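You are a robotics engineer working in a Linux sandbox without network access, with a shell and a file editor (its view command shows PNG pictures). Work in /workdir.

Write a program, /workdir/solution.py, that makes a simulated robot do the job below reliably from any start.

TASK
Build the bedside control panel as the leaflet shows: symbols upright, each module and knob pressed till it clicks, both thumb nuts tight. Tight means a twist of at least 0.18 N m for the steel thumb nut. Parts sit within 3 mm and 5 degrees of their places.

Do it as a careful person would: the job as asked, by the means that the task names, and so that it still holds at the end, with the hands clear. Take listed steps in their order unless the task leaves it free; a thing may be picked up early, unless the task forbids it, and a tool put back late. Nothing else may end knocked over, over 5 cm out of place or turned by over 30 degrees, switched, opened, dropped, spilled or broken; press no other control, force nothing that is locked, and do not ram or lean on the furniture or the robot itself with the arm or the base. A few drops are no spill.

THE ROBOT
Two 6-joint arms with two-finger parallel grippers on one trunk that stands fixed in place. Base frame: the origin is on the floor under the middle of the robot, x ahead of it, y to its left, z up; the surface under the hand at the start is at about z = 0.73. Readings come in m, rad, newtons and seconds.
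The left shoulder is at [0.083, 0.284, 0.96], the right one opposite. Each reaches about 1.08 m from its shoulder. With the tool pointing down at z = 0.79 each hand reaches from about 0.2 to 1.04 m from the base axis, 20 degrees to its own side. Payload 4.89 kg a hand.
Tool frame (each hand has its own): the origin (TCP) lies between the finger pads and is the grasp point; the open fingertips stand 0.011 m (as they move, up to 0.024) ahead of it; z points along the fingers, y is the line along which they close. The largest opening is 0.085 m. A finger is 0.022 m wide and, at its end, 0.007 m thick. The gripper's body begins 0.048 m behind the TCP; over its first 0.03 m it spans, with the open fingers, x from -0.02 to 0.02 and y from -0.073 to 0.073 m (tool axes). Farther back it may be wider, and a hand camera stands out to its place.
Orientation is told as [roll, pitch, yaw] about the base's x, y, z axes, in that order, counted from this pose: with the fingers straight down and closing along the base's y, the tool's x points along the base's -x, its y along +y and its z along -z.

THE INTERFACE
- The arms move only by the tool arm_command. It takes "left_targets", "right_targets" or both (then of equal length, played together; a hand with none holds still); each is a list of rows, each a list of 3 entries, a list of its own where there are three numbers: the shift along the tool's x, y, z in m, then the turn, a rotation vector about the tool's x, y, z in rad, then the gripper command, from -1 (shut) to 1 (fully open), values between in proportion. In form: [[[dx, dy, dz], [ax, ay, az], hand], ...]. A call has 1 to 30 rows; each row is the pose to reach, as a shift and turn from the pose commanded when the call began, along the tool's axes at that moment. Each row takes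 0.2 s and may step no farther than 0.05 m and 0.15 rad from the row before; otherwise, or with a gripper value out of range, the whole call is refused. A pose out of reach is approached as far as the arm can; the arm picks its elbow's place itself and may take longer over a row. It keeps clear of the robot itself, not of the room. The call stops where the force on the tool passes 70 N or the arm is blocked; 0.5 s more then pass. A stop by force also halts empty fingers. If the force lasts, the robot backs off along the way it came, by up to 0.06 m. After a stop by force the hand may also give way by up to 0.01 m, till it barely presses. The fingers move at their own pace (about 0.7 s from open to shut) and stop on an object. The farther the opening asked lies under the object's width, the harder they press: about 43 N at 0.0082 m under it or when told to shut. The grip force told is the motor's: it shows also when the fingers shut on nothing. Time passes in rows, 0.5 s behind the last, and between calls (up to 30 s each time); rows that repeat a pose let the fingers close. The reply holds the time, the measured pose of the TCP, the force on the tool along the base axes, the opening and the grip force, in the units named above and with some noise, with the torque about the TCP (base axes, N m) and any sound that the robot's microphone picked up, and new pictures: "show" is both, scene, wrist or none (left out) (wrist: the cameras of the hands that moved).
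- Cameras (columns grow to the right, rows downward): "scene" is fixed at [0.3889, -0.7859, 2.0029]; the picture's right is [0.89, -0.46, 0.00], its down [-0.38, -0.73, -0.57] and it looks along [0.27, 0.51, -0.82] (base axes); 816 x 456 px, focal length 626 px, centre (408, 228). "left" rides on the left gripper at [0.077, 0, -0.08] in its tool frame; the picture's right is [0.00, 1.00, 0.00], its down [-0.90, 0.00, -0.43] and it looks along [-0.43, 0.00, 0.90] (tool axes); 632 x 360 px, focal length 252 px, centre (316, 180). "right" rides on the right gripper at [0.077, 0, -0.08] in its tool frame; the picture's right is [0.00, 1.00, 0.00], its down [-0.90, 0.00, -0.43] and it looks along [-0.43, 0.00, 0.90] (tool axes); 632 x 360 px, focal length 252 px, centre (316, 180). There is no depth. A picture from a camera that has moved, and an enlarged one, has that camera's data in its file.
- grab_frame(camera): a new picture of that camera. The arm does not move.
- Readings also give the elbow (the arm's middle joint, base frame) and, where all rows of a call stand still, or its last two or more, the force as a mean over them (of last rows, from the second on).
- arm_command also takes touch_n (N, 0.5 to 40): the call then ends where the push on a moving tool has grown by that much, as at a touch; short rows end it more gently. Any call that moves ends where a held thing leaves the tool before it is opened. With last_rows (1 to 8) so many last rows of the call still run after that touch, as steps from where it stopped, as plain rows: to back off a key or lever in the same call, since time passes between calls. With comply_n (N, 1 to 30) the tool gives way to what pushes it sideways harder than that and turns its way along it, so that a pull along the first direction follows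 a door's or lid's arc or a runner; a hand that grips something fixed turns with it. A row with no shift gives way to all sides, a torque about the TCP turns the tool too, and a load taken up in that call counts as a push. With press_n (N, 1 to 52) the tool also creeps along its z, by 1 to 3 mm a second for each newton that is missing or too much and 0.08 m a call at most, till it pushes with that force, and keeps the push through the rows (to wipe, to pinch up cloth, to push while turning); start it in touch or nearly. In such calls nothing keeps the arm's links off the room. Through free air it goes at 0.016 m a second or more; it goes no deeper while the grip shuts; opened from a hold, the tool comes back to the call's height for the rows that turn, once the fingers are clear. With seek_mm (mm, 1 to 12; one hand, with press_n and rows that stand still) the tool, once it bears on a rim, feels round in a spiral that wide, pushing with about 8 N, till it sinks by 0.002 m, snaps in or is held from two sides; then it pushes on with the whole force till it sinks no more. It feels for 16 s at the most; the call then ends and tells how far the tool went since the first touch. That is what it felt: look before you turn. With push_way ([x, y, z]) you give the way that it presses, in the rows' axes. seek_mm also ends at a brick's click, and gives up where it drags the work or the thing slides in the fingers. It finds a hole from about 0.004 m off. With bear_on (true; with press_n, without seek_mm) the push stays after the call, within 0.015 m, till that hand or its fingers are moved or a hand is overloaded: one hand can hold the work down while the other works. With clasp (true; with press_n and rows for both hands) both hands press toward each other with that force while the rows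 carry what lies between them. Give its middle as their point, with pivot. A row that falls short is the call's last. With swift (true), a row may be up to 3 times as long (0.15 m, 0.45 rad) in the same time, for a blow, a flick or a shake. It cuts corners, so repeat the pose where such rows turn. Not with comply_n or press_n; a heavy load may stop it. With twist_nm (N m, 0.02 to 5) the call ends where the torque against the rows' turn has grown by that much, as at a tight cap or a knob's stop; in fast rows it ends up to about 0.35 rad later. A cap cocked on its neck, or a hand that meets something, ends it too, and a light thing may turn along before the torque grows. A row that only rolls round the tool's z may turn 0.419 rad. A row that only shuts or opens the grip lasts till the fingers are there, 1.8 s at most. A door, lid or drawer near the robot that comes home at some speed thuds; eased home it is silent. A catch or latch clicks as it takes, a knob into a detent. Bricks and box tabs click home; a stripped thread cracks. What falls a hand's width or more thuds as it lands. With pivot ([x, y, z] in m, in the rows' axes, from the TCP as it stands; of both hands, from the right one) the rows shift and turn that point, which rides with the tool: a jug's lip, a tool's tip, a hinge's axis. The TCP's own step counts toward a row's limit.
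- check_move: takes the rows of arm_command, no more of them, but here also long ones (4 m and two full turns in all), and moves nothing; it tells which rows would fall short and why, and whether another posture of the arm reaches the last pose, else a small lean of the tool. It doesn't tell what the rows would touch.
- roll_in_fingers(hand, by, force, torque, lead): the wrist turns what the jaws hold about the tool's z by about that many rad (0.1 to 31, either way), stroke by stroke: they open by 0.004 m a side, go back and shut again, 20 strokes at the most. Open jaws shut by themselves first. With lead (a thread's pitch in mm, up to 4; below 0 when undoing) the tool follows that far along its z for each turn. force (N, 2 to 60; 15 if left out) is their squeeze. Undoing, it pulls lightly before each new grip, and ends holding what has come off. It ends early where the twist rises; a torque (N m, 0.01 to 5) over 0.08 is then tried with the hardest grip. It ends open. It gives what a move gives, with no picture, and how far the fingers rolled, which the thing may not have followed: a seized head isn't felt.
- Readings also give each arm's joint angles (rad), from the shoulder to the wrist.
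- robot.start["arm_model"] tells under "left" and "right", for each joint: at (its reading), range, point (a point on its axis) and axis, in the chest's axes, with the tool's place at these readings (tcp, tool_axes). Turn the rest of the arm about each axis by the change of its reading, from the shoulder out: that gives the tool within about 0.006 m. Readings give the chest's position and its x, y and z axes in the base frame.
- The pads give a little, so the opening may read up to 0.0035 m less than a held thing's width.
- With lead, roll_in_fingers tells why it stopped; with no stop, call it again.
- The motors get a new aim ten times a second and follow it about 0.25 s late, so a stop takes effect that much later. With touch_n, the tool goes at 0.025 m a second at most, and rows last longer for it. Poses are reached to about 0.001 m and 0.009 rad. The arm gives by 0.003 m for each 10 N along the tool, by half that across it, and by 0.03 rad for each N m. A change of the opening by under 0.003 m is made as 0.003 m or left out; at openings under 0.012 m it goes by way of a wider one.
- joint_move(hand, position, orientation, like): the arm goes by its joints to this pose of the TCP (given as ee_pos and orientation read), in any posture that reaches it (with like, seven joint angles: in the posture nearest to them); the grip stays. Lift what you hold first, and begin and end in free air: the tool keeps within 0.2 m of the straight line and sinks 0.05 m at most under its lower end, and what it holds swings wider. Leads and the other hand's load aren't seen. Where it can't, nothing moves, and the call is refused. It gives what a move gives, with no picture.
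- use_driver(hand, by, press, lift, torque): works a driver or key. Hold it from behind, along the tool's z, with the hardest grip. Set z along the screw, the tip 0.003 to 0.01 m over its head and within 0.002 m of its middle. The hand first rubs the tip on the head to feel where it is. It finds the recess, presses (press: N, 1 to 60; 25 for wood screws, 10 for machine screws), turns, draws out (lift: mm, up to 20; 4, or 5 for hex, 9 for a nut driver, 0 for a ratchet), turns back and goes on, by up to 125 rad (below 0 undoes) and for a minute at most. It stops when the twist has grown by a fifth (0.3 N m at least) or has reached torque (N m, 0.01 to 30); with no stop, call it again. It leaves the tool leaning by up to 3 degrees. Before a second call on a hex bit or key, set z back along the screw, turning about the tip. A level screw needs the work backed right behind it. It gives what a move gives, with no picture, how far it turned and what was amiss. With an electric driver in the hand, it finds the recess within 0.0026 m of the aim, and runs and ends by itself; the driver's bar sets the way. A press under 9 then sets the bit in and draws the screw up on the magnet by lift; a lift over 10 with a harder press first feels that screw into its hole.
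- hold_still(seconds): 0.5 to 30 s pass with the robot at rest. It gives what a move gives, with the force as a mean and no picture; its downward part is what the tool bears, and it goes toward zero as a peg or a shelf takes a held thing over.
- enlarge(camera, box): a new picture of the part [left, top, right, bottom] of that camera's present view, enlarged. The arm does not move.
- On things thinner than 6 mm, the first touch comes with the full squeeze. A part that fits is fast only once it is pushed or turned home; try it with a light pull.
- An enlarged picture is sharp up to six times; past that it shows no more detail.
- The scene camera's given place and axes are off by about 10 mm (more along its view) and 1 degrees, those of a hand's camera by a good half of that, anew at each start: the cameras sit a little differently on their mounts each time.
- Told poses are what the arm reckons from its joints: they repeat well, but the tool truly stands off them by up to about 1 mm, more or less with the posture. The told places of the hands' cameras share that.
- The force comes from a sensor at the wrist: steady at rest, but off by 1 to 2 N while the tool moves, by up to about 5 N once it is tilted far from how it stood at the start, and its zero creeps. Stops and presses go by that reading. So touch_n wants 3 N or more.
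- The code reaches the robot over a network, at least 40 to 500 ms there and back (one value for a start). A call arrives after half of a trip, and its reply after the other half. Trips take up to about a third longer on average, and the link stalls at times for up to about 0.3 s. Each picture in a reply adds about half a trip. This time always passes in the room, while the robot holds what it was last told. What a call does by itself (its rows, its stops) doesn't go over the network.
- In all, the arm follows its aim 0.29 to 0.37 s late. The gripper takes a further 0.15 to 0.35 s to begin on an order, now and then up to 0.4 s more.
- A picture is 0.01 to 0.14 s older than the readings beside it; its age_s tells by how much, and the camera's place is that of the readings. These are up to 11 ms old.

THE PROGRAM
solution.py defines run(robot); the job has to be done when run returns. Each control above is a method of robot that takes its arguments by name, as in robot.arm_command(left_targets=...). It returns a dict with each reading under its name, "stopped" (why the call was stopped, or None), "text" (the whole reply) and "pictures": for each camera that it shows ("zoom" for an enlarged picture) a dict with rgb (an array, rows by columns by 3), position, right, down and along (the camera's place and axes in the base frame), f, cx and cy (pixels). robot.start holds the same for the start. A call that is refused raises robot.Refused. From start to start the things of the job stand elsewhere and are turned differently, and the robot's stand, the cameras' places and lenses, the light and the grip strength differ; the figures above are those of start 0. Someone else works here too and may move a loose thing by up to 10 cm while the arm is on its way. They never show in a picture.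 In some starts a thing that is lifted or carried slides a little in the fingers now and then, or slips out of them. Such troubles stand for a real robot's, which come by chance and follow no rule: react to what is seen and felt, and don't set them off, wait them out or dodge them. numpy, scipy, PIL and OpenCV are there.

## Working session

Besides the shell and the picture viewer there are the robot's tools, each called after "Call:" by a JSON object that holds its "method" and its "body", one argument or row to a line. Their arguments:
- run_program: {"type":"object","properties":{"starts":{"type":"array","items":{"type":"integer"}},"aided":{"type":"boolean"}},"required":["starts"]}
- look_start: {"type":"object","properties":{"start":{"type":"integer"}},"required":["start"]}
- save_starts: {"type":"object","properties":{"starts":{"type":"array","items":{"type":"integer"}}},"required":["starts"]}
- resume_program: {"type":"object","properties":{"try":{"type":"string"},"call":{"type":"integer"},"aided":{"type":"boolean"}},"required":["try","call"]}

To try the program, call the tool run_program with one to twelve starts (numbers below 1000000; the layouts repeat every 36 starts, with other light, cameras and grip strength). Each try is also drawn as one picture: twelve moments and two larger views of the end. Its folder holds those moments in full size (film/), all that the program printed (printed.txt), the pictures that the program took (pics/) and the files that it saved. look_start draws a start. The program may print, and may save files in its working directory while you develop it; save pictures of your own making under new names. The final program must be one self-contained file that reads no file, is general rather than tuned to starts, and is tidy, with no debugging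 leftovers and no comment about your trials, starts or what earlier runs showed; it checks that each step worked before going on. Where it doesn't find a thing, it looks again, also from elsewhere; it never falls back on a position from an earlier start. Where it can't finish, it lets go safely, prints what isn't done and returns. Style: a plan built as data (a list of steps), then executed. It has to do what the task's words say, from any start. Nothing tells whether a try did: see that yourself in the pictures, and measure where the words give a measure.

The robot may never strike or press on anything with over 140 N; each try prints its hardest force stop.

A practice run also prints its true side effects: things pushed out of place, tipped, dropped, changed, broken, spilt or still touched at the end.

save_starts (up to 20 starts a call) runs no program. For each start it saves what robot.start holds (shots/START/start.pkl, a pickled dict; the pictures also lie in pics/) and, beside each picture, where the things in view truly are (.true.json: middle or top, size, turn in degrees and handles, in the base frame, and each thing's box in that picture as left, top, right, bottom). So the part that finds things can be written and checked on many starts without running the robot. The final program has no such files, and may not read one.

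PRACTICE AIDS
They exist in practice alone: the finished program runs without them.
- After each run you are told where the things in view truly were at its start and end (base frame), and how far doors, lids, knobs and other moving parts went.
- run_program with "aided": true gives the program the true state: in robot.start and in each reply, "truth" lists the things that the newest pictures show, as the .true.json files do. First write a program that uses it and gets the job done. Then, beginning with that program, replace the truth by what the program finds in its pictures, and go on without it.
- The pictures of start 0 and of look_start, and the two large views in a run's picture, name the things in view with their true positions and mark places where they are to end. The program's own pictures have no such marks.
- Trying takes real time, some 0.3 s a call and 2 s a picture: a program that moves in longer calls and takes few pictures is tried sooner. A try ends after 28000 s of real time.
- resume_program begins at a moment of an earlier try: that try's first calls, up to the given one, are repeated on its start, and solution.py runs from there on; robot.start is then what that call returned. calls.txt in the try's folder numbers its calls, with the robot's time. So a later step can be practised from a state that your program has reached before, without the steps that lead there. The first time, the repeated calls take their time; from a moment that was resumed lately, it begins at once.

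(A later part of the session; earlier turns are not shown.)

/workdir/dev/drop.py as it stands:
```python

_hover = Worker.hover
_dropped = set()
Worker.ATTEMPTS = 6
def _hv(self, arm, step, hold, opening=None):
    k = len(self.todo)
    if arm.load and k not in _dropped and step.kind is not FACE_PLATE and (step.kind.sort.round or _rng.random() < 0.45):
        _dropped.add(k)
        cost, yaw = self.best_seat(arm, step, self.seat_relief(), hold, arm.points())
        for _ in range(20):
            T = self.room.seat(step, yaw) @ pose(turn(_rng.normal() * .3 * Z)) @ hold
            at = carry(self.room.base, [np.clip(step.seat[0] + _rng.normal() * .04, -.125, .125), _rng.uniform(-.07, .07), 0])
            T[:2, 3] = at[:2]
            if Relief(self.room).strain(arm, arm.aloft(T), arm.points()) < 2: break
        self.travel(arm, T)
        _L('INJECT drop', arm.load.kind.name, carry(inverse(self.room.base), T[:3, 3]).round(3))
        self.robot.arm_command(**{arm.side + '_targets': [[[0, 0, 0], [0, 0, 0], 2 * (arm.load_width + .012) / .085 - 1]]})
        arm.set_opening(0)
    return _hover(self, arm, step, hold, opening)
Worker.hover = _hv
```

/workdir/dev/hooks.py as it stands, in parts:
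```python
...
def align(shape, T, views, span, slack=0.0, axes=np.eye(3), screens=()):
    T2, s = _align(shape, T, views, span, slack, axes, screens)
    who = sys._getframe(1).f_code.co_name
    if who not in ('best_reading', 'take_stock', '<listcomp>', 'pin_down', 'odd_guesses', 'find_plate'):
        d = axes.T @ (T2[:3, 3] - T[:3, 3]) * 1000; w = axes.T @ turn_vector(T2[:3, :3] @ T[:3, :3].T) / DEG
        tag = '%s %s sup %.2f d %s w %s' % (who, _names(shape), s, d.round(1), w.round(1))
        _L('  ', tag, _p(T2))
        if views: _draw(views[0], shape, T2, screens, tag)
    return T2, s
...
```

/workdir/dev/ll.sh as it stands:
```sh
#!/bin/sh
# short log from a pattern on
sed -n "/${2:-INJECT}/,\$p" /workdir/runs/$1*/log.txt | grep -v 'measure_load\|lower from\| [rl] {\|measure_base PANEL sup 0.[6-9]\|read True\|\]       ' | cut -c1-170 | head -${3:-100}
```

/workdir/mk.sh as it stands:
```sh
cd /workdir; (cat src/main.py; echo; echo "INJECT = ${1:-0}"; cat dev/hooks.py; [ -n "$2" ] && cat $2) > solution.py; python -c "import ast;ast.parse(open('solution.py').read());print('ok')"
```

Call:
{"method": "resume_program", "body": {
  "try": "022_start112",
  "call": 405
}}

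```text
start 112: the program ran to its end; ended at 1625 s after 421 calls; force stops 0; side effects: none; picture: runs/031_start112/film.png
truly, at the start (base frame, m): bedside panel base middle [0.565, -0.102, 0.752], turned -166.0 degrees; face plate middle [0.692, -0.415, 0.743], turned 122.0 degrees; reading lamp switch middle [0.64, 0.3, 0.741], turned -10.0 degrees; ceiling light switch middle [0.842, 0.064, 0.741], turned 139.0 degrees; master switch middle [0.799, 0.323, 0.741], turned -176.0 degrees; night light switch middle [0.803, 0.232, 0.741], turned -102.0 degrees; privacy switch middle [0.981, 0.237, 0.741], turned 27.0 degrees; maid call switch middle [0.688, 0.111, 0.741], turned 180.0 degrees; ceiling light switch middle [0.634, 0.182, 0.741], turned -22.0 degrees; reading lamp switch middle [0.706, 0.22, 0.741], turned 43.0 degrees; thermostat module middle [0.611, 0.38, 0.748], turned -35.0 degrees; thermostat knob middle [0.849, -0.1, 0.738], turned 11.0 degrees; socket module middle [0.774, 0.138, 0.744], turned -88.0 degrees; charger module middle [0.734, 0.366, 0.744], turned -17.0 degrees; fan speed module middle [0.767, -0.089, 0.748], turned -143.0 degrees; fan speed knob middle [0.786, -0.156, 0.738], turned 63.0 degrees
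truly, at the end (base frame, m): bedside panel base middle [0.565, -0.102, 0.752], turned -166.0 degrees; face plate middle [0.566, -0.101, 0.769], turned -166.0 degrees; reading lamp switch middle [0.643, -0.048, 0.756], turned -166.0 degrees; ceiling light switch middle [0.619, -0.054, 0.756], turned -166.0 degrees; master switch middle [0.594, -0.06, 0.756], turned -166.0 degrees; night light switch middle [0.569, -0.066, 0.756], turned -166.0 degrees; privacy switch middle [0.544, -0.072, 0.756], turned -166.0 degrees; maid call switch middle [0.52, -0.078, 0.756], turned -166.0 degrees; ceiling light switch middle [0.495, -0.084, 0.756], turned -167.0 degrees; reading lamp switch middle [0.47, -0.09, 0.756], turned -166.0 degrees; thermostat module middle [0.647, -0.117, 0.76], turned -166.0 degrees; thermostat knob middle [0.647, -0.117, 0.778], turned 59.0 degrees; socket module middle [0.598, -0.129, 0.756], turned -166.0 degrees; charger module middle [0.548, -0.141, 0.756], turned -167.0 degrees; fan speed module middle [0.499, -0.153, 0.76], turned -166.0 degrees; fan speed knob middle [0.499, -0.153, 0.778], turned 162.0 degrees
Trying again: the steel thumb nut slipped out of the fingers.
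Trying again: the steel thumb nut slipped out of the fingers.
Trying again: the thermostat knob slipped out of the fingers.
Trying again: the fan speed knob slipped out of the fingers.
Trying again: no grip reaches a stray part.
The panel is built.
```

```bash
cd /workdir; dev/ll.sh 031 INJECT 110
```

```text
[78 927] INJECT drop steel thumb nut [-0.125  0.027  0.06 ]
[80 930] TROUBLE the steel thumb nut slipped out of the fingers (0.6938 -0.0994 0.8252) 
[87 941] stock 3 cpu 35
[90 948]    sits NUT sup 0.09 d [-0.7 -1.6  3.9] w [-0. -0.  0.] (0.6807 -0.0751 0.7783)
[101 970] stock 3 cpu 37
[101 970]    find_round_stray NUT sup 0.38 d [ 0.8  0.5 -1.9] w [-5.4 -1.9 -0. ] (0.5469 -0.0772 0.7508)
[101 970]    find_round_stray KNOB sup 0.44 d [ 0.7  1.  -2.3] w [-0.1 -2.4  0. ] (0.5468 -0.0767 0.7504)
[101 970]    find_round_stray NUT sup 0.64 d [ 0.8 -0.   0.4] w [-5.2 -8.   0. ] (0.5458 -0.0738 0.7571)
[101 970]    find_round_stray KNOB sup 0.61 d [0.7 0.9 1.2] w [-2.6 -8.3 -0. ] (0.5457 -0.0738 0.7580)
[101 970]    find_round_stray NUT sup 0.55 d [ 0.5 -0.3 -0.9] w [1.7 2.  0. ] (0.6476 -0.0591 0.7599)
[101 970]    find_round_stray KNOB sup 0.53 d [ 0.7 -0.7 -1.2] w [-0.2 -0.8 -0. ] (0.6478 -0.0595 0.7596)
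[101 970]    find_round_stray NUT sup 0.90 d [-2.7 -0.5  5.9] w [ 2. -4.  0.] (0.6954 -0.0992 0.7706)
[101 970]    find_round_stray KNOB sup 0.74 d [-2.4 -0.6  5. ] w [ 1.1 -6.4  0. ] (0.6957 -0.0993 0.7697)
[101 970]    find_round_stray NUT sup 0.88 d [-0.7 -0.5  1.9] w [ 2.1 -4.   0. ] (0.6954 -0.0992 0.7707)
[101 970]    find_round_stray KNOB sup 0.75 d [-0.4 -0.5  1. ] w [ 1.9 -6.1  0. ] (0.6957 -0.0992 0.7698)
[101 970]    find_round_stray NUT sup 0.89 d [ 1.3  0.5 -2.1] w [ 2.1 -4.1  0. ] (0.6954 -0.0992 0.7706)
[101 970]    find_round_stray KNOB sup 0.75 d [ 1.6  0.5 -3. ] w [ 1.1 -6.4 -0. ] (0.6957 -0.0992 0.7698)
[101 970]    find_round_stray NUT sup 0.89 d [ 2.3  1.5 -6. ] w [ 1.8 -3.9  0. ] (0.6953 -0.0993 0.7708)
[101 970]    find_round_stray KNOB sup 0.74 d [ 3.5  1.6 -6.9] w [ 2.  -5.7  0. ] (0.6956 -0.0992 0.7698)
[101 970]    find_round_stray NUT sup 0.55 d [ 4.3  3.6 -8.1] w [ 0.6 -2.3  0. ] (0.6944 -0.1002 0.7726)
[101 970]    find_round_stray KNOB sup 0.47 d [ 4.1  3.1 -8.4] w [-0.2 -3.   0. ] (0.6942 -0.1006 0.7723)
[101 970]    find_round_stray NUT sup 0.35 d [-1.7  0.2 -1.5] w [2.5 3.3 0. ] (0.6864 -0.1055 0.7833)
[101 970]    find_round_stray KNOB sup 0.33 d [ 0.6  0.7 -2.9] w [-3.3  5.3 -0. ] (0.6887 -0.1050 0.7819)
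[101 970]    find_round_stray NUT sup 0.35 d [-1.7 -0.5 -2.8] w [-3.3  1.7  0. ] (0.6854 -0.1072 0.7860)
[101 970]    find_round_stray KNOB sup 0.33 d [-1.4 -0.9  0. ] w [-4.   1.6  0. ] (0.6867 -0.1076 0.7888)
[101 970]    find_round_stray NUT sup 0.35 d [ 0.1  1.2 -2.4] w [-2.2  0.2 -0. ] (0.6812 -0.1096 0.7904)
[101 970]    find_round_stray KNOB sup 0.31 d [-0.7  0.4  0.5] w [ 0.5 -1.3 -0. ] (0.6844 -0.1094 0.7932)
[101 970]   round stray [ 0.695  -0.0994  0.776 ]
[117 1011] stock 4 cpu 41
[117 1011]   set down (0.5750 -0.3000 0.7537)
[119 1014]    inspect NUT sup 0.81 d [-0.2 -0.1 -0.1] w [0. 0. 0.] (0.5748 -0.3005 0.7357)
[122 1022]   picked steel thumb nut right cost 1.6 hold z [-0. -0. -1.] y [0.3 0.9 0. ] up [0. 0. 1.]
[179 1139]    sits NUT sup 0.78 d [ 1.2  0.  -3.8] w [-0.1 -0.2 -0. ] (0.6825 -0.0737 0.7701)
[179 1139] STEP screw_on steel thumb nut cpu 42 mem 233
[181 1141]    inspect NUT sup 0.83 d [-0.2 -0.3 -0.2] w [0. 0. 0.] (0.8474 -0.0080 0.7356)
[184 1149]   picked steel thumb nut right cost 1.9 hold z [-0. -0. -1.] y [0. 1. 0.] up [0. 0. 1.]
[185 1154] INJECT drop steel thumb nut [0.125 0.069 0.061]
[187 1157] TROUBLE the steel thumb nut slipped out of the fingers (0.4604 -0.1999 0.8254) 
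[194 1168] stock 2 cpu 43
[197 1170]    sits NUT sup 0.13 d [ 0.7  1.  -0.3] w [-0. -0.  0.] (0.4494 -0.1304 0.7736)
[208 1192] stock 2 cpu 45
[208 1192]    find_round_stray NUT sup 0.45 d [-0.5 -0.6 -2. ] w [-7.7  1.3  0. ] (0.5456 -0.0781 0.7507)
[208 1192]    find_round_stray KNOB sup 0.41 d [ 0.5 -0.4 -2.2] w [-3.5 -3.   0. ] (0.5466 -0.0779 0.7506)
[208 1192]    find_round_stray NUT sup 0.66 d [ 0.7 -0.2  0.1] w [-4.4 -7.1  0. ] (0.5458 -0.0736 0.7569)
[208 1192]    find_round_stray KNOB sup 0.59 d [0.7 0.4 0.5] w [-0.3 -4.2  0. ] (0.5458 -0.0731 0.7573)
[208 1192]    find_round_stray NUT sup 0.53 d [-0.5  0.4 -0.2] w [-2.4 -1.2  0. ] (0.6476 -0.0581 0.7606)
[208 1192]    find_round_stray KNOB sup 0.54 d [ 0.8 -0.9 -1.9] w [-0.6 -0.6  0. ] (0.6479 -0.0594 0.7588)
[208 1192]    find_round_stray NUT sup 0.58 d [-1.1 -2.   0.1] w [-4.5  1.8 -0. ] (0.5480 -0.0865 0.7648)
[208 1192]    find_round_stray KNOB sup 0.52 d [-0.3 -1.1 -2.2] w [-0.3 -2.2  0. ] (0.5488 -0.0856 0.7625)
[208 1192]    find_round_stray NUT sup 0.82 d [-0.6  1.   1.6] w [-1.4 -1.5  0. ] (0.4605 -0.1995 0.7703)
[208 1192]    find_round_stray KNOB sup 0.75 d [-0.9 -0.1  0.3] w [-2.5  2.5 -0. ] (0.4602 -0.1996 0.7690)
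[208 1192]    find_round_stray NUT sup 0.82 d [-0.5 -0.9 -2.3] w [-0.7 -2.8  0. ] (0.4606 -0.1994 0.7705)
[208 1192]    find_round_stray KNOB sup 0.73 d [-0.5 -1.  -3.2] w [-2.1 -1.  -0. ] (0.4606 -0.1995 0.7695)
[208 1192]    find_round_stray NUT sup 0.82 d [-1.4 -1.9 -6.2] w [-0.2 -3.5  0. ] (0.4606 -0.1994 0.7706)
[208 1192]    find_round_stray KNOB sup 0.72 d [-2.3 -1.8 -6.9] w [-0.4 -2.9  0. ] (0.4608 -0.1993 0.7698)
[208 1192]    find_round_stray NUT sup 0.58 d [ 1.5 -1.2  2.1] w [-0.1 -2.7  0. ] (0.5516 -0.0847 0.7828)
[208 1192]    find_round_stray KNOB sup 0.57 d [-0.1 -0.7  0.9] w [1.8 2.1 0. ] (0.5500 -0.0842 0.7816)
[208 1192]    find_round_stray NUT sup 0.37 d [-1.3  0.3 -1.4] w [-0.6 -6.4  0. ] (0.6358 -0.1192 0.7833)
[208 1192]    find_round_stray KNOB sup 0.38 d [-1.4 -0.2 -0.2] w [-0.6 -4.4  0. ] (0.6357 -0.1197 0.7845)
[208 1192]    find_round_stray NUT sup 0.31 d [-3.3 -0.5 -0.2] w [-8.8 -1.3  0. ] (0.6368 -0.1200 0.7885)
[208 1192]    find_round_stray KNOB sup 0.27 d [-1.   1.1 -2.4] w [-1.2 -0.4  0. ] (0.6401 -0.1184 0.7863)
[208 1192]    find_round_stray NUT sup 0.30 d [-4.1 -0.6 -1.2] w [0.9 6.7 0. ] (0.6360 -0.1211 0.7915)
[208 1192]    find_round_stray KNOB sup 0.50 d [ 1.1  0.3 -2.2] w [ 2.9 -0.8  0. ] (0.5802 -0.0752 0.7906)
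[208 1192]   round stray [ 0.4603 -0.1993  0.7759]
[223 1228] stock 3 cpu 51
[223 1228]   set down (0.5750 -0.3000 0.7537)
[225 1231]    inspect NUT sup 0.57 d [ 0.1 -0.3 -0.1] w [0. 0. 0.] (0.5754 -0.3004 0.7356)
[228 1239]   picked steel thumb nut right cost 1.6 hold z [-0. -0. -1.] y [ 0.9 -0.5  0. ] up [0. 0. 1.]
[287 1360]    sits NUT sup 0.78 d [-0.3 -0.9 -4. ] w [-0.1 -0.3  0. ] (0.4485 -0.1320 0.7700)
[287 1360] STEP snap_in thermostat knob cpu 52 mem 233
[289 1364]    inspect KNOB sup 0.82 d [-1.2  0.6 -0.2] w [0. 0. 0.] (0.8484 -0.1004 0.7366)
[292 1371]   picked thermostat knob right cost 1.9 hold z [-0. -0. -1.] y [0.3 0.9 0. ] up [0. 0. 1.]
[293 1373] INJECT drop thermostat knob [-0.04   0.     0.069]
[295 1376] TROUBLE the thermostat knob slipped out of the fingers (0.6037 -0.0928 0.8261) 
[303 1391] stock 1 cpu 53
[306 1393]    sits KNOB sup 0.20 d [-2.7  1.6 -1.7] w [-0.  -0.1  0. ] (0.6443 -0.1150 0.7794)
[316 1408] stock 1 cpu 54
[316 1408]    find_round_stray NUT sup 0.46 d [-0.8 -1.5  1.2] w [ 2.3 -1.5  0. ] (0.6477 -0.0548 0.7539)
[316 1408]    find_round_stray KNOB sup 0.47 d [-0.1  1.6 -2.3] w [ 3.9 -6.5  0. ] (0.5453 -0.0787 0.7505)
[316 1408]    find_round_stray NUT sup 0.53 d [-0.9 -0.2  4. ] w [ 2.4 -3.6  0. ] (0.6476 -0.0575 0.7608)
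[316 1408]    find_round_stray KNOB sup 0.51 d [ 1.  -1.1  0.6] w [ 3.4 -5.2  0. ] (0.6485 -0.0584 0.7574)
[316 1408]    find_round_stray NUT sup 0.57 d [ 0.4 -0.2 -0.8] w [-0.2 -2.3  0. ] (0.6479 -0.0594 0.7599)
[316 1408]    find_round_stray KNOB sup 0.55 d [-0.8 -2.3  1.1] w [-5.  3.  0.] (0.5467 -0.0866 0.7618)
[316 1408]    find_round_stray NUT sup 0.62 d [-0.9 -1.6  0.2] w [-8.4 -1.1 -0. ] (0.5476 -0.0869 0.7649)
[316 1408]    find_round_stray KNOB sup 0.55 d [-0.3 -1.8  0.6] w [2.3 1.4 0. ] (0.5482 -0.0871 0.7654)
[316 1408]    find_round_stray NUT sup 0.57 d [ 0.7 -2.2 -0.1] w [-6.1  1.3  0. ] (0.5492 -0.0874 0.7687)
[316 1408]    find_round_stray KNOB sup 0.54 d [-0.  -2.  -2.9] w [ 0.3  1.8 -0. ] (0.5484 -0.0873 0.7658)
[316 1408]    find_round_stray NUT sup 0.56 d [ 2.  -1.7  1.7] w [4.8 1.6 0. ] (0.5494 -0.0849 0.7744)
[316 1408]    find_round_stray KNOB sup 0.56 d [ 1.  -1.8  4. ] w [-6.3 -2.4 -0. ] (0.5495 -0.0841 0.7767)
[316 1408]    find_round_stray NUT sup 0.62 d [ 0.1 -0.6 -1.6] w [-0.3 -2.7  0. ] (0.6046 -0.0939 0.7752)
[316 1408]    find_round_stray KNOB sup 0.54 d [-0.4  0.3 -0.3] w [ 0.6 -1.8  0. ] (0.6041 -0.0930 0.7765)
[316 1408]    find_round_stray NUT sup 0.79 d [ 0.6 -1.5  6.2] w [-0.9 -6.2  0. ] (0.6041 -0.0937 0.7870)
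[316 1408]    find_round_stray KNOB sup 0.87 d [-0.3 -1.6  7.1] w [-2.9 -0.2 -0. ] (0.6042 -0.0939 0.7878)
[316 1408]    find_round_stray NUT sup 0.80 d [-1.4  0.6  2.4] w [-6.4 -4.1  0. ] (0.6041 -0.0937 0.7871)
[316 1408]    find_round_stray KNOB sup 0.85 d [-1.3  0.4  3.1] w [-3.2 -0.7 -0. ] (0.6042 -0.0939 0.7879)
[316 1408]    find_round_stray NUT sup 0.79 d [-0.4 -0.4 -1.5] w [-6.4 -4.1 -0. ] (0.6041 -0.0937 0.7872)
[316 1408]    find_round_stray KNOB sup 0.88 d [-0.5 -0.5 -0.8] w [-3.6 -1.2 -0. ] (0.6040 -0.0938 0.7880)
[316 1408]    find_round_stray NUT sup 0.79 d [-0.4 -0.4 -5.3] w [-6.5 -3.5  0. ] (0.6041 -0.0937 0.7874)
[316 1408]    find_round_stray KNOB sup 0.87 d [-0.5 -0.5 -4.8] w [-3.5 -1.2  0. ] (0.6040 -0.0937 0.7880)
[316 1408]   round stray [ 0.6039 -0.0934  0.7943]
[331 1443] stock 2 cpu 59
[331 1443]   set down (0.5750 -0.3000 0.7537)
[333 1446]    inspect KNOB sup 0.87 d [ 0.1 -0.2 -0.1] w [0. 0. 0.] (0.5758 -0.2996 0.7366)
[336 1454]   picked thermostat knob right cost 0.1 hold z [-0. -0. -1.] y [ 0.6 -0.8  0. ] up [0. 0. 1.]
[346 1468]    sits KNOB sup 0.81 d [ 0.1 -0.5 -4.7] w [ 0. -0. -0.] (0.6476 -0.1174 0.7768)
[346 1468] STEP snap_in fan speed knob cpu 60 mem 233
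[348 1470]    inspect KNOB sup 0.81 d [-0.7  0.8 -0.2] w [0. 0. 0.] (0.7865 -0.1564 0.7365)
[351 1477]   picked fan speed knob right cost 0.1 hold z [-0. -0. -1.] y [ 1.  -0.2  0. ] up [0. 0. 1.]
[352 1480] INJECT drop fan speed knob [ 0.05  -0.07   0.069]
[354 1482] TROUBLE the fan speed knob slipped out of the fingers (0.4994 -0.0475 0.8270) 
```

```bash
cd /workdir; sed -i "s/'odd_guesses', 'find_plate')/'odd_guesses', 'find_plate', 'find_round_stray')/" dev/hooks.py; sed -i "s/grep -v '/grep -v 'find_round_stray\\\\|/" dev/ll.sh; dev/ll.sh 031 'INJECT drop fan' 40; ls runs/031*/s*.jpg
```

```text
[352 1480] INJECT drop fan speed knob [ 0.05  -0.07   0.069]
[354 1482] TROUBLE the fan speed knob slipped out of the fingers (0.4994 -0.0475 0.8270) 
[361 1494] stock 1 cpu 62
[364 1499]    sits KNOB sup 0.17 d [ 1.7 -0.1  0.3] w [-0. -0.  0.] (0.5011 -0.1535 0.7806)
[375 1521] stock 1 cpu 65
[375 1521]   round stray None
[375 1521]   stray None cpu 72
[375 1521] TROUBLE no grip reaches a stray part (0.4959 -0.0261 0.7176) 
[381 1541] stock 1 cpu 79
[384 1548]    sits KNOB sup 0.23 d [-1.5  0.5 -2.4] w [-0. -0. -0.] (0.4971 -0.1531 0.7785)
[395 1569] stock 1 cpu 81
[395 1569]   round stray None
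[395 1569]   stray None cpu 87
[397 1578]    inspect KNOB sup 0.76 d [0.4 0.2 0. ] w [0. 0. 0.] (0.4959 -0.0259 0.7368)
[400 1586]   picked fan speed knob right cost 2.3 hold z [-0.   -0.71 -0.71] y [ 1. -0.  0.] up [-0.  0.  1.]
[405 1595]   set down (0.4750 0.0750 0.7367)
[407 1597]    inspect KNOB sup 0.83 d [-0.4  0.5 -0.2] w [0. 0. 0.] (0.4747 0.0756 0.7365)
[410 1605]   picked fan speed knob right cost 0.2 hold z [-0. -0. -1.] y [ 1.  -0.2  0. ] up [0. 0. 1.]
[419 1621]    sits KNOB sup 0.80 d [ 0.5 -1.1 -5. ] w [0.  0.1 0. ] (0.4995 -0.1545 0.7759)
[419 1621] TROUBLE the work ends None 
[421 1625] END cpu 88
runs/031_start112/s0375.jpg
runs/031_start112/s0395.jpg
```

```bash
cd /workdir; sed -i 's/Worker.ATTEMPTS = 6/Worker.ATTEMPTS = 8/' dev/drop.py; sh mk.sh 0 dev/drop.py; cp src/main.py dev/main_v3.py
```

```text
ok
```

Call:
{"method": "run_program", "body": {
  "starts": [119,121,122,125]
}}

```text
start 119: the program ran to its end; ended at 3559 s after 1497 calls; force stops 0; side effects: none; picture: runs/032_start119/film.png
truly, at the start (base frame, m): bedside panel base middle [0.782, -0.018, 0.752], turned -90.0 degrees; face plate middle [0.866, -0.41, 0.743], turned 64.0 degrees; reading lamp switch middle [0.944, 0.376, 0.741], turned 18.0 degrees; ceiling light switch middle [0.568, 0.119, 0.741], turned -98.0 degrees; master switch middle [0.774, 0.466, 0.741], turned -164.0 degrees; night light switch middle [0.78, 0.216, 0.741], turned 61.0 degrees; privacy switch middle [0.636, 0.186, 0.741], turned -10.0 degrees; maid call switch middle [0.84, 0.284, 0.741], turned 115.0 degrees; ceiling light switch middle [0.94, 0.241, 0.741], turned -94.0 degrees; reading lamp switch middle [0.8, 0.37, 0.741], turned -145.0 degrees;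 thermostat module middle [0.872, 0.206, 0.748], turned -104.0 degrees; thermostat knob middle [0.578, 0.029, 0.738], turned 161.0 degrees; socket module middle [0.918, -0.053, 0.744], turned -5.0 degrees; charger module middle [0.931, 0.083, 0.744], turned -119.0 degrees; fan speed module middle [0.649, -0.03, 0.748], turned 133.0 degrees; fan speed knob middle [0.922, -0.15, 0.738], turned -1.0 degrees
truly, at the end (base frame, m): bedside panel base middle [0.782, -0.018, 0.752], turned -90.0 degrees; face plate middle [0.782, -0.018, 0.769], turned 90.0 degrees; reading lamp switch middle [0.748, 0.072, 0.756], turned -90.0 degrees; ceiling light switch middle [0.748, 0.046, 0.756], turned -90.0 degrees; master switch middle [0.748, 0.021, 0.756], turned -90.0 degrees; night light switch middle [0.748, -0.005, 0.756], turned -90.0 degrees; privacy switch middle [0.748, -0.03, 0.756], turned -90.0 degrees; maid call switch middle [0.748, -0.056, 0.756], turned -90.0 degrees; ceiling light switch middle [0.748, -0.081, 0.756], turned -90.0 degrees; reading lamp switch middle [0.747, -0.107, 0.756], turned -90.0 degrees; thermostat module middle [0.816, 0.059, 0.76], turned -90.0 degrees; thermostat knob middle [0.816, 0.059, 0.778], turned 157.0 degrees; socket module middle [0.816, 0.008, 0.756], turned -90.0 degrees; charger module middle [0.816, -0.043, 0.756], turned -90.0 degrees; fan speed module middle [0.816, -0.094, 0.76], turned -90.0 degrees; fan speed knob middle [0.783, -0.11, 0.777], turned -4.0 degrees
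Trying again: the thermostat module slipped out of the fingers.
Trying again: the socket module slipped out of the fingers.
Trying again: the charger module slipped out of the fingers.
Trying again: the fan speed module slipped out of the fingers.
Trying again: the reading lamp switch slipped out of the fingers.
Trying again: the master switch slipped out of the fingers.
Trying again: the ceiling light switch slipped out of the fingers.
Trying again: the reading lamp switch slipped out of the fingers.
Trying again: the steel thumb nut slipped out of the fingers.
Trying again: the steel thumb nut slipped out of the fingers.
Trying again: the thermostat knob slipped out of the fingers.
Trying again: the fan speed knob slipped out of the fingers.
Trying again: the fan speed knob is not to be seen.
Trying again: the fan speed knob is not to be seen.
Trying again: the fan speed knob is not to be seen.
Trying again: the fan speed knob is not to be seen.
Trying again: the fan speed knob is not to be seen.
Trying again: the fan speed knob is not to be seen.
Trying again: the fan speed knob is not to be seen.
Stopped: the fan speed knob is not to be seen.
Not done: fan speed knob.

start 121: the program ran to its end; ended at 2433 s after 1055 calls; force stops 0; side effects: none; picture: runs/032_start121/film.png
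truly, at the start (base frame, m): bedside panel base middle [0.629, -0.081, 0.752], turned -49.0 degrees; face plate middle [0.522, -0.429, 0.743], turned -172.0 degrees; reading lamp switch middle [0.627, 0.127, 0.741], turned -159.0 degrees; ceiling light switch middle [0.696, 0.205, 0.741], turned 156.0 degrees; master switch middle [0.556, 0.252, 0.741], turned -169.0 degrees; night light switch middle [0.558, 0.337, 0.741], turned -11.0 degrees; privacy switch middle [0.545, 0.13, 0.741], turned 138.0 degrees; maid call switch middle [0.642, 0.323, 0.741], turned -46.0 degrees; ceiling light switch middle [0.635, 0.219, 0.741], turned -19.0 degrees; reading lamp switch middle [0.475, 0.273, 0.741], turned 28.0 degrees; thermostat module middle [0.677, 0.429, 0.748], turned -167.0 degrees; thermostat knob middle [0.453, -0.208, 0.738], turned -76.0 degrees; socket module middle [0.842, 0.184, 0.744], turned 4.0 degrees; charger module middle [0.815, 0.283, 0.744], turned 154.0 degrees; fan speed module middle [0.732, 0.138, 0.748], turned -176.0 degrees; fan speed knob middle [0.378, -0.193, 0.738], turned -45.0 degrees
truly, at the end (base frame, m): bedside panel base middle [0.628, -0.081, 0.752], turned -49.0 degrees; face plate middle [0.629, -0.082, 0.769], turned 131.0 degrees; reading lamp switch middle [0.662, -0.171, 0.757], turned -48.0 degrees; ceiling light switch middle [0.645, -0.152, 0.756], turned -49.0 degrees; master switch middle [0.578, -0.075, 0.756], turned -49.0 degrees; night light switch middle [0.594, -0.094, 0.756], turned -49.0 degrees; privacy switch middle [0.611, -0.113, 0.756], turned -49.0 degrees; maid call switch middle [0.628, -0.132, 0.756], turned -49.0 degrees; ceiling light switch middle [0.561, -0.056, 0.756], turned -49.0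 degrees; reading lamp switch middle [0.544, -0.036, 0.756], turned -49.0 degrees; thermostat module middle [0.604, -0.001, 0.76], turned -49.0 degrees; thermostat knob middle [0.453, -0.208, 0.738], turned -76.0 degrees; socket module middle [0.637, -0.04, 0.756], turned -49.0 degrees; charger module middle [0.671, -0.078, 0.756], turned -48.0 degrees; fan speed module middle [0.704, -0.117, 0.761], turned -50.0 degrees; fan speed knob middle [0.378, -0.193, 0.738], turned -45.0 degrees
Trying again: the thermostat module slipped out of the fingers.
Trying again: the socket module slipped out of the fingers.
Trying again: the ceiling light switch slipped out of the fingers.
Trying again: the night light switch slipped out of the fingers.
Trying again: the stray part slipped out of the fingers.
Trying again: the privacy switch slipped out of the fingers.
Trying again: the maid call switch slipped out of the fingers.
Trying again: the reading lamp switch slipped out of the fingers.
Trying again: the steel thumb nut slipped out of the fingers.
Trying again: the steel thumb nut slipped out of the fingers.
Trying again: the steel thumb nut could not be brought to hand.
Trying again: the steel thumb nut could not be brought to hand.
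Trying again: the thumb nut is not between the fingers.
Stopped: the thumb nut turns without getting tight.
Not done: steel thumb nut, thermostat knob, fan speed knob.

start 122: the program ran to its end; ended at 2307 s after 972 calls; force stops 0; side effects: none; picture: runs/032_start122/film.png
truly, at the start (base frame, m): bedside panel base middle [0.534, -0.025, 0.752], turned 173.0 degrees; face plate middle [0.577, -0.404, 0.743], turned -115.0 degrees; reading lamp switch middle [0.704, 0.192, 0.741], turned -37.0 degrees; ceiling light switch middle [0.611, 0.14, 0.741], turned 119.0 degrees; master switch middle [0.74, 0.112, 0.741], turned -135.0 degrees; night light switch middle [0.534, 0.168, 0.741], turned 81.0 degrees; privacy switch middle [0.607, -0.201, 0.741], turned -127.0 degrees; maid call switch middle [0.425, 0.17, 0.741], turned -4.0 degrees; ceiling light switch middle [0.483, 0.109, 0.741], turned 164.0 degrees; reading lamp switch middle [0.458, 0.392, 0.741], turned 175.0 degrees; thermostat module middle [0.351, 0.202, 0.748], turned -54.0 degrees; thermostat knob middle [0.417, -0.149, 0.738], turned 68.0 degrees; socket module middle [0.734, 0.374, 0.744], turned 53.0 degrees; charger module middle [0.629, 0.263, 0.744], turned -58.0 degrees; fan speed module middle [0.758, 0.019, 0.748], turned 114.0 degrees; fan speed knob middle [0.72, -0.135, 0.738], turned -159.0 degrees
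truly, at the end (base frame, m): bedside panel base middle [0.533, -0.025, 0.752], turned 173.0 degrees; face plate middle [0.577, -0.404, 0.743], turned -115.0 degrees; reading lamp switch middle [0.626, -0.002, 0.756], turned 174.0 degrees; ceiling light switch middle [0.611, 0.14, 0.741], turned 119.0 degrees; master switch middle [0.774, -0.4, 0.741], turned -130.0 degrees; night light switch middle [0.534, 0.168, 0.741], turned 81.0 degrees; privacy switch middle [0.607, -0.201, 0.741], turned -127.0 degrees; maid call switch middle [0.425, 0.17, 0.741], turned -4.0 degrees; ceiling light switch middle [0.601, 0.001, 0.756], turned 174.0 degrees; reading lamp switch middle [0.458, 0.392, 0.741], turned 175.0 degrees; thermostat module middle [0.606, -0.068, 0.761], turned 174.0 degrees; thermostat knob middle [0.417, -0.149, 0.738], turned 68.0 degrees; socket module middle [0.555, -0.062, 0.756], turned -7.0 degrees; charger module middle [0.504, -0.056, 0.756], turned 174.0 degrees; fan speed module middle [0.454, -0.05, 0.76], turned 173.0 degrees; fan speed knob middle [0.72, -0.135, 0.738], turned -159.0 degrees
Trying again: the socket module slipped out of the fingers.
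Trying again: the socket module is no longer where it was.
Trying again: the fan speed module slipped out of the fingers.
Trying again: the ceiling light switch slipped out of the fingers.
Trying again: the master switch could not be brought to hand.
Trying again: the master switch could not be brought to hand.
Trying again: the master switch could not be brought to hand.
Trying again: the master switch could not be brought to hand.
Trying again: the master switch could not be brought to hand.
Trying again: the master switch could not be brought to hand.
Trying again: the master switch could not be brought to hand.
Trying again: the master switch could not be brought to hand.
Stopped: the master switch could not be brought to hand.
Not done: master switch, night light switch, privacy switch, maid call switch, ceiling light switch, reading lamp switch, face plate, steel thumb nut, steel thumb nut, thermostat knob, fan speed knob.

start 125: the program ran to its end; ended at 3260 s after 1289 calls; force stops 0; side effects: none; picture: runs/032_start125/film.png
truly, at the start (base frame, m): bedside panel base middle [0.732, -0.068, 0.752], turned -90.0 degrees; face plate middle [0.782, -0.43, 0.743], turned -132.0 degrees; reading lamp switch middle [0.783, 0.268, 0.741], turned 178.0 degrees; ceiling light switch middle [0.79, 0.183, 0.741], turned -128.0 degrees; master switch middle [0.881, 0.274, 0.741], turned -77.0 degrees; night light switch middle [0.584, 0.084, 0.741], turned -116.0 degrees; privacy switch middle [0.802, 0.124, 0.744], turned -75.0 degrees; maid call switch middle [0.741, 0.447, 0.741], turned 42.0 degrees; ceiling light switch middle [0.864, 0.199, 0.741], turned 138.0 degrees; reading lamp switch middle [0.563, 0.348, 0.741],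 turned -77.0 degrees; thermostat module middle [0.974, 0.251, 0.748], turned -67.0 degrees; thermostat knob middle [0.857, -0.162, 0.738], turned 59.0 degrees; socket module middle [0.849, 0.04, 0.744], turned 177.0 degrees; charger module middle [0.626, 0.243, 0.744], turned 133.0 degrees; fan speed module middle [0.89, -0.075, 0.748], turned -2.0 degrees; fan speed knob middle [0.587, 0.023, 0.738], turned -131.0 degrees
truly, at the end (base frame, m): bedside panel base middle [0.731, -0.061, 0.752], turned -89.0 degrees; face plate middle [0.731, -0.06, 0.769], turned -89.0 degrees; reading lamp switch middle [0.698, -0.151, 0.756], turned -90.0 degrees; ceiling light switch middle [0.696, 0.002, 0.756], turned -89.0 degrees; master switch middle [0.696, -0.023, 0.756], turned -89.0 degrees; night light switch middle [0.697, -0.049, 0.756], turned -89.0 degrees; privacy switch middle [0.697, -0.074, 0.756], turned -89.0 degrees; maid call switch middle [0.697, -0.1, 0.756], turned -89.0 degrees; ceiling light switch middle [0.698, -0.125, 0.756], turned -90.0 degrees; reading lamp switch middle [0.696, 0.028, 0.756], turned -89.0 degrees; thermostat module middle [0.764, 0.016, 0.76], turned -89.0 degrees; thermostat knob middle [0.941, 0.032, 0.738], turned 24.0 degrees; socket module middle [0.765, -0.035, 0.756], turned 91.0 degrees; charger module middle [0.765, -0.086, 0.756], turned -89.0 degrees; fan speed module middle [0.766, -0.137, 0.76], turned -90.0 degrees; fan speed knob middle [0.587, 0.023, 0.738], turned -131.0 degrees
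Trying again: the charger module slipped out of the fingers.
Trying again: the fan speed module slipped out of the fingers.
Trying again: the fan speed module slipped out of the fingers.
Trying again: the master switch slipped out of the fingers.
Trying again: the maid call switch slipped out of the fingers.
Trying again: the reading lamp switch slipped out of the fingers.
Trying again: the steel thumb nut slipped out of the fingers.
Trying again: the steel thumb nut slipped out of the fingers.
Trying again: the thermostat knob slipped out of the fingers.
Trying again: the thermostat knob is not to be seen.
Trying again: the thermostat knob is not to be seen.
Trying again: the thermostat knob is not to be seen.
Trying again: the thermostat knob is not to be seen.
Trying again: the thermostat knob is not to be seen.
Trying again: the thermostat knob is not to be seen.
Trying again: the thermostat knob is not to be seen.
Stopped: the thermostat knob is not to be seen.
Not done: thermostat knob, fan speed knob.
```

```bash
cd /workdir; sed -n '/STEP snap_in master/,$p' runs/032_start122/log.txt | grep -v 'lower from\| [rl] {' | cut -c1-190 | head -70
```

```text
[327 905] STEP snap_in master switch cpu 188 mem 245
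[329 908]    inspect SWITCH sup 0.97 d [-0.6 -0.  -0. ] w [ 0.  -0.  -0.3] (0.7405 0.1118 0.7396)
[329 908]    read True master switch (0.7406 0.1117 0.7396) up[1 0 0] sup 0.97 [3.3, 6.2]
[332 918]   picked master switch right cost 6.2 hold z [-1.  0.  0.] y [-0. -1. -0.] up [ 1. -0.  0.]
[334 921]    measure_load SWITCH sup 0.88 d [-0.3 -0.4  0.4] w [-0.5 -1.8  0.2] (0.7741 -0.4003 0.8099)
[334 921]    measure_load SWITCH sup 0.86 d [-0.3 -0.4  0.4] w [-0.5 -1.8  0.2] (0.7741 -0.4003 0.8099)
[334 921]    measure_load SWITCH sup 0.88 d [-0.7 -0.2  0.8] w [-0.3 -1.9  0.2] (0.7743 -0.3999 0.8094)
[334 921]    measure_load SWITCH sup 0.89 d [-0.8 -0.2  0.8] w [-0.3 -1.9  0.2] (0.7743 -0.3999 0.8094)
[334 921]    measure_load SWITCH sup 0.89 d [-0.7 -0.3  0.8] w [-0.4 -2.   0.2] (0.7743 -0.3999 0.8094)
[337 930]   set down (0.7750 -0.4000 0.7396)
[339 933]    inspect SWITCH sup 0.97 d [-0.1 -0.1 -0.3] w [ 0.  -0.  -0.1] (0.7749 -0.3996 0.7393)
[339 933]    read True master switch (0.7749 -0.3996 0.7393) up[1 0 0] sup 0.97 [3.9, 10.3]
[342 942]   picked master switch right cost 6.0 hold z [-1.  0.  0.] y [-0. -1. -0.] up [1. 0. 0.]
[344 944]    measure_load SWITCH sup 0.83 d [-0.2 -0.2 -0.7] w [-0.1 -1.3  0. ] (0.7753 -0.3999 0.8100)
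[344 944]    measure_load SWITCH sup 0.88 d [-0.4 -0.7 -0.6] w [-0.3 -1.3 -0. ] (0.7758 -0.4001 0.8098)
[344 944]    measure_load SWITCH sup 0.87 d [-1.3 -0.5  0.3] w [-0.2 -1.5 -0.1] (0.7762 -0.3993 0.8089)
[344 944]    measure_load SWITCH sup 0.87 d [-1.3 -0.5  0.4] w [-0.2 -1.5 -0.1] (0.7762 -0.3992 0.8089)
[344 944]    measure_load SWITCH sup 0.87 d [-1.3 -0.5  0.4] w [-0.2 -1.5 -0.1] (0.7762 -0.3992 0.8089)
[347 952]   set down (0.7750 -0.4000 0.7396)
[349 955]    inspect SWITCH sup 0.97 d [-0.3 -0.3 -0.3] w [ 0.  -0.   0.4] (0.7746 -0.3999 0.7393)
[349 955]    read True master switch (0.7746 -0.3999 0.7393) up[1 0 0] sup 0.97 [4.2, 10.5]
[352 964]   picked master switch right cost 6.0 hold z [-1.  0.  0.] y [-0. -1. -0.] up [1. 0. 0.]
[354 966]    measure_load SWITCH sup 0.88 d [-0.2 -0.5  0. ] w [-0.3 -1.5  0.2] (0.7753 -0.4002 0.8093)
[354 966]    measure_load SWITCH sup 0.87 d [-0.2 -0.5  0. ] w [-0.3 -1.5  0.2] (0.7753 -0.4002 0.8093)
[354 966]    measure_load SWITCH sup 0.87 d [-0.6 -0.4  0.4] w [-0.2 -1.6  0.3] (0.7755 -0.3998 0.8088)
[354 966]    measure_load SWITCH sup 0.87 d [-0.5 -0.4  0.3] w [-0.2 -1.7  0.2] (0.7755 -0.3999 0.8089)
[354 966]    measure_load SWITCH sup 0.87 d [-0.6 -0.4  0.4] w [-0.2 -1.7  0.3] (0.7754 -0.3999 0.8089)
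[357 975]   set down (0.7750 -0.4000 0.7396)
[359 976]    inspect SWITCH sup 0.70 d [-0.8 -1.  -0.2] w [ 0.  -0.   0.3] (0.7741 -0.4009 0.7393)
[359 976]    read True master switch (0.7741 -0.4009 0.7393) up[1 0 0] sup 0.67 [10.4, 16.6]
[362 986]   picked master switch right cost 6.0 hold z [-1.  0.  0.] y [-0. -1. -0.] up [1. 0. 0.]
[364 987]    measure_load SWITCH sup 0.87 d [-0.5 -0.5  0.2] w [-0.2 -5.   0.2] (0.7751 -0.4002 0.8098)
[364 987]    measure_load SWITCH sup 0.87 d [-0.5 -0.5  0.2] w [-0.3 -5.2  0.2] (0.7751 -0.4002 0.8098)
[364 987]    measure_load SWITCH sup 0.87 d [-1.1 -0.4  0.8] w [-0.2 -5.2  0.2] (0.7754 -0.3997 0.8092)
[364 987]    measure_load SWITCH sup 0.87 d [-1.1 -0.4  0.8] w [-0.2 -5.2  0.2] (0.7754 -0.3997 0.8092)
[364 987]    measure_load SWITCH sup 0.87 d [-1.1 -0.4  0.8] w [-0.3 -5.1  0.2] (0.7754 -0.3996 0.8092)
[367 996]   set down (0.7750 -0.4000 0.7396)
[369 997]    inspect SWITCH sup 0.93 d [-0.4 -0.4 -0.4] w [ 0.  -0.   0.2] (0.7751 -0.3998 0.7392)
[369 997]    read True master switch (0.7751 -0.3998 0.7392) up[1 0 0] sup 0.93 [7.9, 13.2]
[372 1007]   picked master switch right cost 6.0 hold z [-0.99  0.   -0.13] y [-0. -1. -0.] up [1. 0. 0.]
[374 1008]    measure_load SWITCH sup 0.85 d [-0.4 -0.7 -0.1] w [ 0.1 -1.1  0.3] (0.7751 -0.4001 0.8095)
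[374 1008]    measure_load SWITCH sup 0.85 d [-0.3 -0.  -0.2] w [-0.1 -1.   0.1] (0.7745 -0.3998 0.8097)
[374 1008]    measure_load SWITCH sup 0.91 d [-1.4 -0.5  1.2] w [-0.3 -1.3 -0. ] (0.7756 -0.3992 0.8083)
[374 1008]    measure_load SWITCH sup 0.79 d [-1.5  0.9  1.3] w [-0.2 -1.2 -0. ] (0.7746 -0.3983 0.8082)
[374 1008]    measure_load SWITCH sup 0.92 d [-1.4 -0.5  1.2] w [-0.3 -1.3  0. ] (0.7756 -0.3992 0.8083)
[377 1017]   set down (0.7750 -0.4000 0.7396)
[379 1019]    inspect SWITCH sup 0.96 d [-0.   0.1 -0.3] w [ 0.  -0.   0.1] (0.7751 -0.4001 0.7392)
[379 1019]    read True master switch (0.7751 -0.4001 0.7392) up[1 0 0] sup 0.96 [7.8, 13.0]
[382 1028]   picked master switch right cost 6.0 hold z [-0.99  0.   -0.13] y [-0. -1. -0.] up [1. 0. 0.]
[384 1030]    measure_load SWITCH sup 0.90 d [-0.3 -0.8  0.3] w [-0.3 -1.2  0.1] (0.7762 -0.4008 0.8090)
[384 1030]    measure_load SWITCH sup 0.90 d [-0.3 -0.9  0.3] w [-0.2 -1.1  0.1] (0.7762 -0.4009 0.8090)
[384 1030]    measure_load SWITCH sup 0.90 d [-0.6 -0.9  0.6] w [-0.3 -1.1  0. ] (0.7764 -0.4006 0.8086)
[384 1030]    measure_load SWITCH sup 0.88 d [-0.6 -0.9  0.7] w [-0.4 -1.1 -0. ] (0.7764 -0.4006 0.8086)
[384 1030]    measure_load SWITCH sup 0.88 d [-0.6 -0.9  0.7] w [-0.4 -1.1 -0. ] (0.7764 -0.4006 0.8086)
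[387 1039]   set down (0.7750 -0.4000 0.7396)
[389 1040]    inspect SWITCH sup 0.95 d [-0.5  0.  -0.2] w [ 0.  -0.   0.1] (0.7744 -0.3994 0.7393)
[389 1040]    read True master switch (0.7744 -0.3994 0.7393) up[1 0 0] sup 0.95 [7.4, 12.6]
[392 1050]   picked master switch right cost 6.0 hold z [-0.99  0.   -0.13] y [-0. -1. -0.] up [1. 0. 0.]
[394 1051]    measure_load SWITCH sup 0.89 d [-0.4 -0.1  0.3] w [ 0.  -1.7  0.6] (0.7753 -0.4007 0.8091)
[394 1051]    measure_load SWITCH sup 0.90 d [-0.4 -0.2  0.4] w [-0.1 -1.7  0.6] (0.7753 -0.4007 0.8091)
[394 1051]    measure_load SWITCH sup 0.90 d [-0.8 -0.2  0.9] w [-0.3 -1.7  0.3] (0.7757 -0.4004 0.8085)
[394 1051]    measure_load SWITCH sup 0.90 d [-0.9 -0.3  0.9] w [-0.4 -1.6  0.3] (0.7757 -0.4005 0.8085)
[394 1051]    measure_load SWITCH sup 0.90 d [-0.9 -0.2  1. ] w [-0.3 -1.6  0.4] (0.7757 -0.4004 0.8084)
[397 1060]   set down (0.7750 -0.4000 0.7396)
[399 1062]    inspect SWITCH sup 0.95 d [ 0.1 -0.6 -0.3] w [ 0. -0.  0.] (0.7753 -0.4001 0.7393)
[399 1062]    read True master switch (0.7753 -0.4001 0.7393) up[1 0 0] sup 0.95 [7.6, 12.7]
[402 1072]   picked master switch right cost 6.0 hold z [-0.99  0.   -0.13] y [-0. -1. -0.] up [1. 0. 0.]
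[404 1073]    measure_load SWITCH sup 0.87 d [-0.4 -0.3  0.1] w [-0.3 -0.9  0.3] (0.7755 -0.3998 0.8095)
[404 1073]    measure_load SWITCH sup 0.88 d [-0.4 -0.5  0.1] w [-0.6 -1.   0.1] (0.7756 -0.4000 0.8095)
[404 1073]    measure_load SWITCH sup 0.87 d [-0.8 -0.4  0.6] w [-0.5 -1.1  0.1] (0.7758 -0.3996 0.8090)
```

```bash
cd /workdir; sed -n '/INJECT drop steel/,$p' runs/032_start121/log.txt | grep -v 'measure_load\|lower from\| [rl] {\|measure_base PANEL sup 0.[6-9]\|inspect' | cut -c1-170 | awk 'NR<45 || NR>88' | head -90
```

```text
[728 1702] INJECT drop steel thumb nut [-0.079  0.044  0.06 ]
[730 1705] TROUBLE the steel thumb nut slipped out of the fingers (0.6094 0.0072 0.8244) 
[738 1721] stock 4 cpu 250
[738 1721]       steel thumb nut (0.7182 0.0884 0.7355) up[0 0 1] sup 0.82 [2.2, 16.5]
[741 1724]    sits NUT sup 0.27 d [-0.9  0.4  2. ] w [-0. -0.  0.] (0.5493 0.0085 0.7758)
[752 1746] stock 4 cpu 251
[752 1746]       steel thumb nut (0.7182 0.0884 0.7355) up[0 0 1] sup 0.82 [2.2, 16.5]
[752 1746]   round stray None
[752 1746]   stray None cpu 258
[754 1755]    read True steel thumb nut (0.4217 -0.1087 0.7356) up[0 0 1] sup 0.90 [-0.7, 16.2]
[757 1763]   picked steel thumb nut right cost 1.6 hold z [-0. -0. -1.] y [0. 1. 0.] up [0. 0. 1.]
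[821 1895]    sits NUT sup 0.91 d [-0.9  0.  -3.1] w [-0. -0.  0.] (0.5502 0.0084 0.7708)
[821 1895] STEP screw_on steel thumb nut cpu 259 mem 283
[823 1897]    read True steel thumb nut (0.7181 0.0887 0.7353) up[0 0 1] sup 0.76 [4.8, 18.6]
[826 1905]   picked steel thumb nut right cost 1.6 hold z [-0. -0. -1.] y [0. 1. 0.] up [0. 0. 1.]
[827 1907] INJECT drop steel thumb nut [ 0.125 -0.051  0.06 ]
[829 1910] TROUBLE the steel thumb nut slipped out of the fingers (0.6741 -0.2097 0.8237) 
[837 1926] stock 2 cpu 262
[840 1931]    sits NUT sup 0.33 d [-0.6  1.5  6.5] w [0.  0.1 0. ] (0.7069 -0.1702 0.7798)
[850 1948] stock 2 cpu 264
[850 1948]   round stray [ 0.675  -0.21    0.7723]
[865 1988] stock 3 cpu 269
[865 1988]       steel thumb nut (0.4752 0.1237 0.7353) up[0 0 1] sup 0.91 [-0.6, 8.7]
[865 1988]   set down (0.4750 0.1250 0.7536)
[867 1990]    read False fan speed knob (0.4763 0.1246 0.7365) up[0 0 1] sup 0.35 [10.1, 13.8]
[869 1992]    read False fan speed knob (0.4758 0.1241 0.7365) up[0 0 1] sup 0.27 [11.2, 13.3]
[871 1994]    read False fan speed knob (0.4748 0.1244 0.7365) up[0 0 1] sup 0.54 [7.4, 12.4]
[873 1996]    read False fan speed knob (0.4763 0.1247 0.7365) up[0 0 1] sup 0.42 [9.1, 14.0]
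[875 1998]    read False fan speed knob (0.4763 0.1243 0.7365) up[0 0 1] sup 0.33 [10.5, 13.6]
[877 2000]    read False fan speed knob (0.4751 0.1242 0.7365) up[0 0 1] sup 0.30 [10.8, 13.5]
[879 2001]    read False fan speed knob (0.4747 0.1244 0.7365) up[0 0 1] sup 0.55 [7.3, 13.4]
[881 2003]    read False fan speed knob (0.4769 0.1239 0.7365) up[0 0 1] sup 0.39 [9.5, 14.2]
[881 2003] TROUBLE the steel thumb nut could not be brought to hand None 
[884 2006]    sits NUT sup 0.26 d [-1.5  1.5  5.5] w [0. 0. 0.] (0.7061 -0.1702 0.7789)
[895 2028] stock 3 cpu 276
[895 2028]   round stray None
[895 2028]   stray None cpu 282
[897 2040]    read False fan speed knob (0.4751 0.1222 0.7365) up[0 0 1] sup 0.48 [10.3, 12.7]
[899 2042]    read False fan speed knob (0.4753 0.1215 0.7364) up[0 0 1] sup 0.48 [10.3, 12.8]
[901 2044]    read False fan speed knob (0.4752 0.1218 0.7364) up[0 0 1] sup 0.53 [9.4, 12.8]
[903 2046]    read False fan speed knob (0.4750 0.1222 0.7364) up[0 0 1] sup 0.51 [10.0, 11.0]
[905 2047]    read False fan speed knob (0.4753 0.1221 0.7365) up[0 0 1] sup 0.55 [9.7, 12.7]
[907 2049]    read False fan speed knob (0.4754 0.1215 0.7364) up[0 0 1] sup 0.69 [7.1, 12.1]
[909 2051]    read False fan speed knob (0.4748 0.1223 0.7365) up[0 0 1] sup 0.46 [10.3, 12.0]
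```

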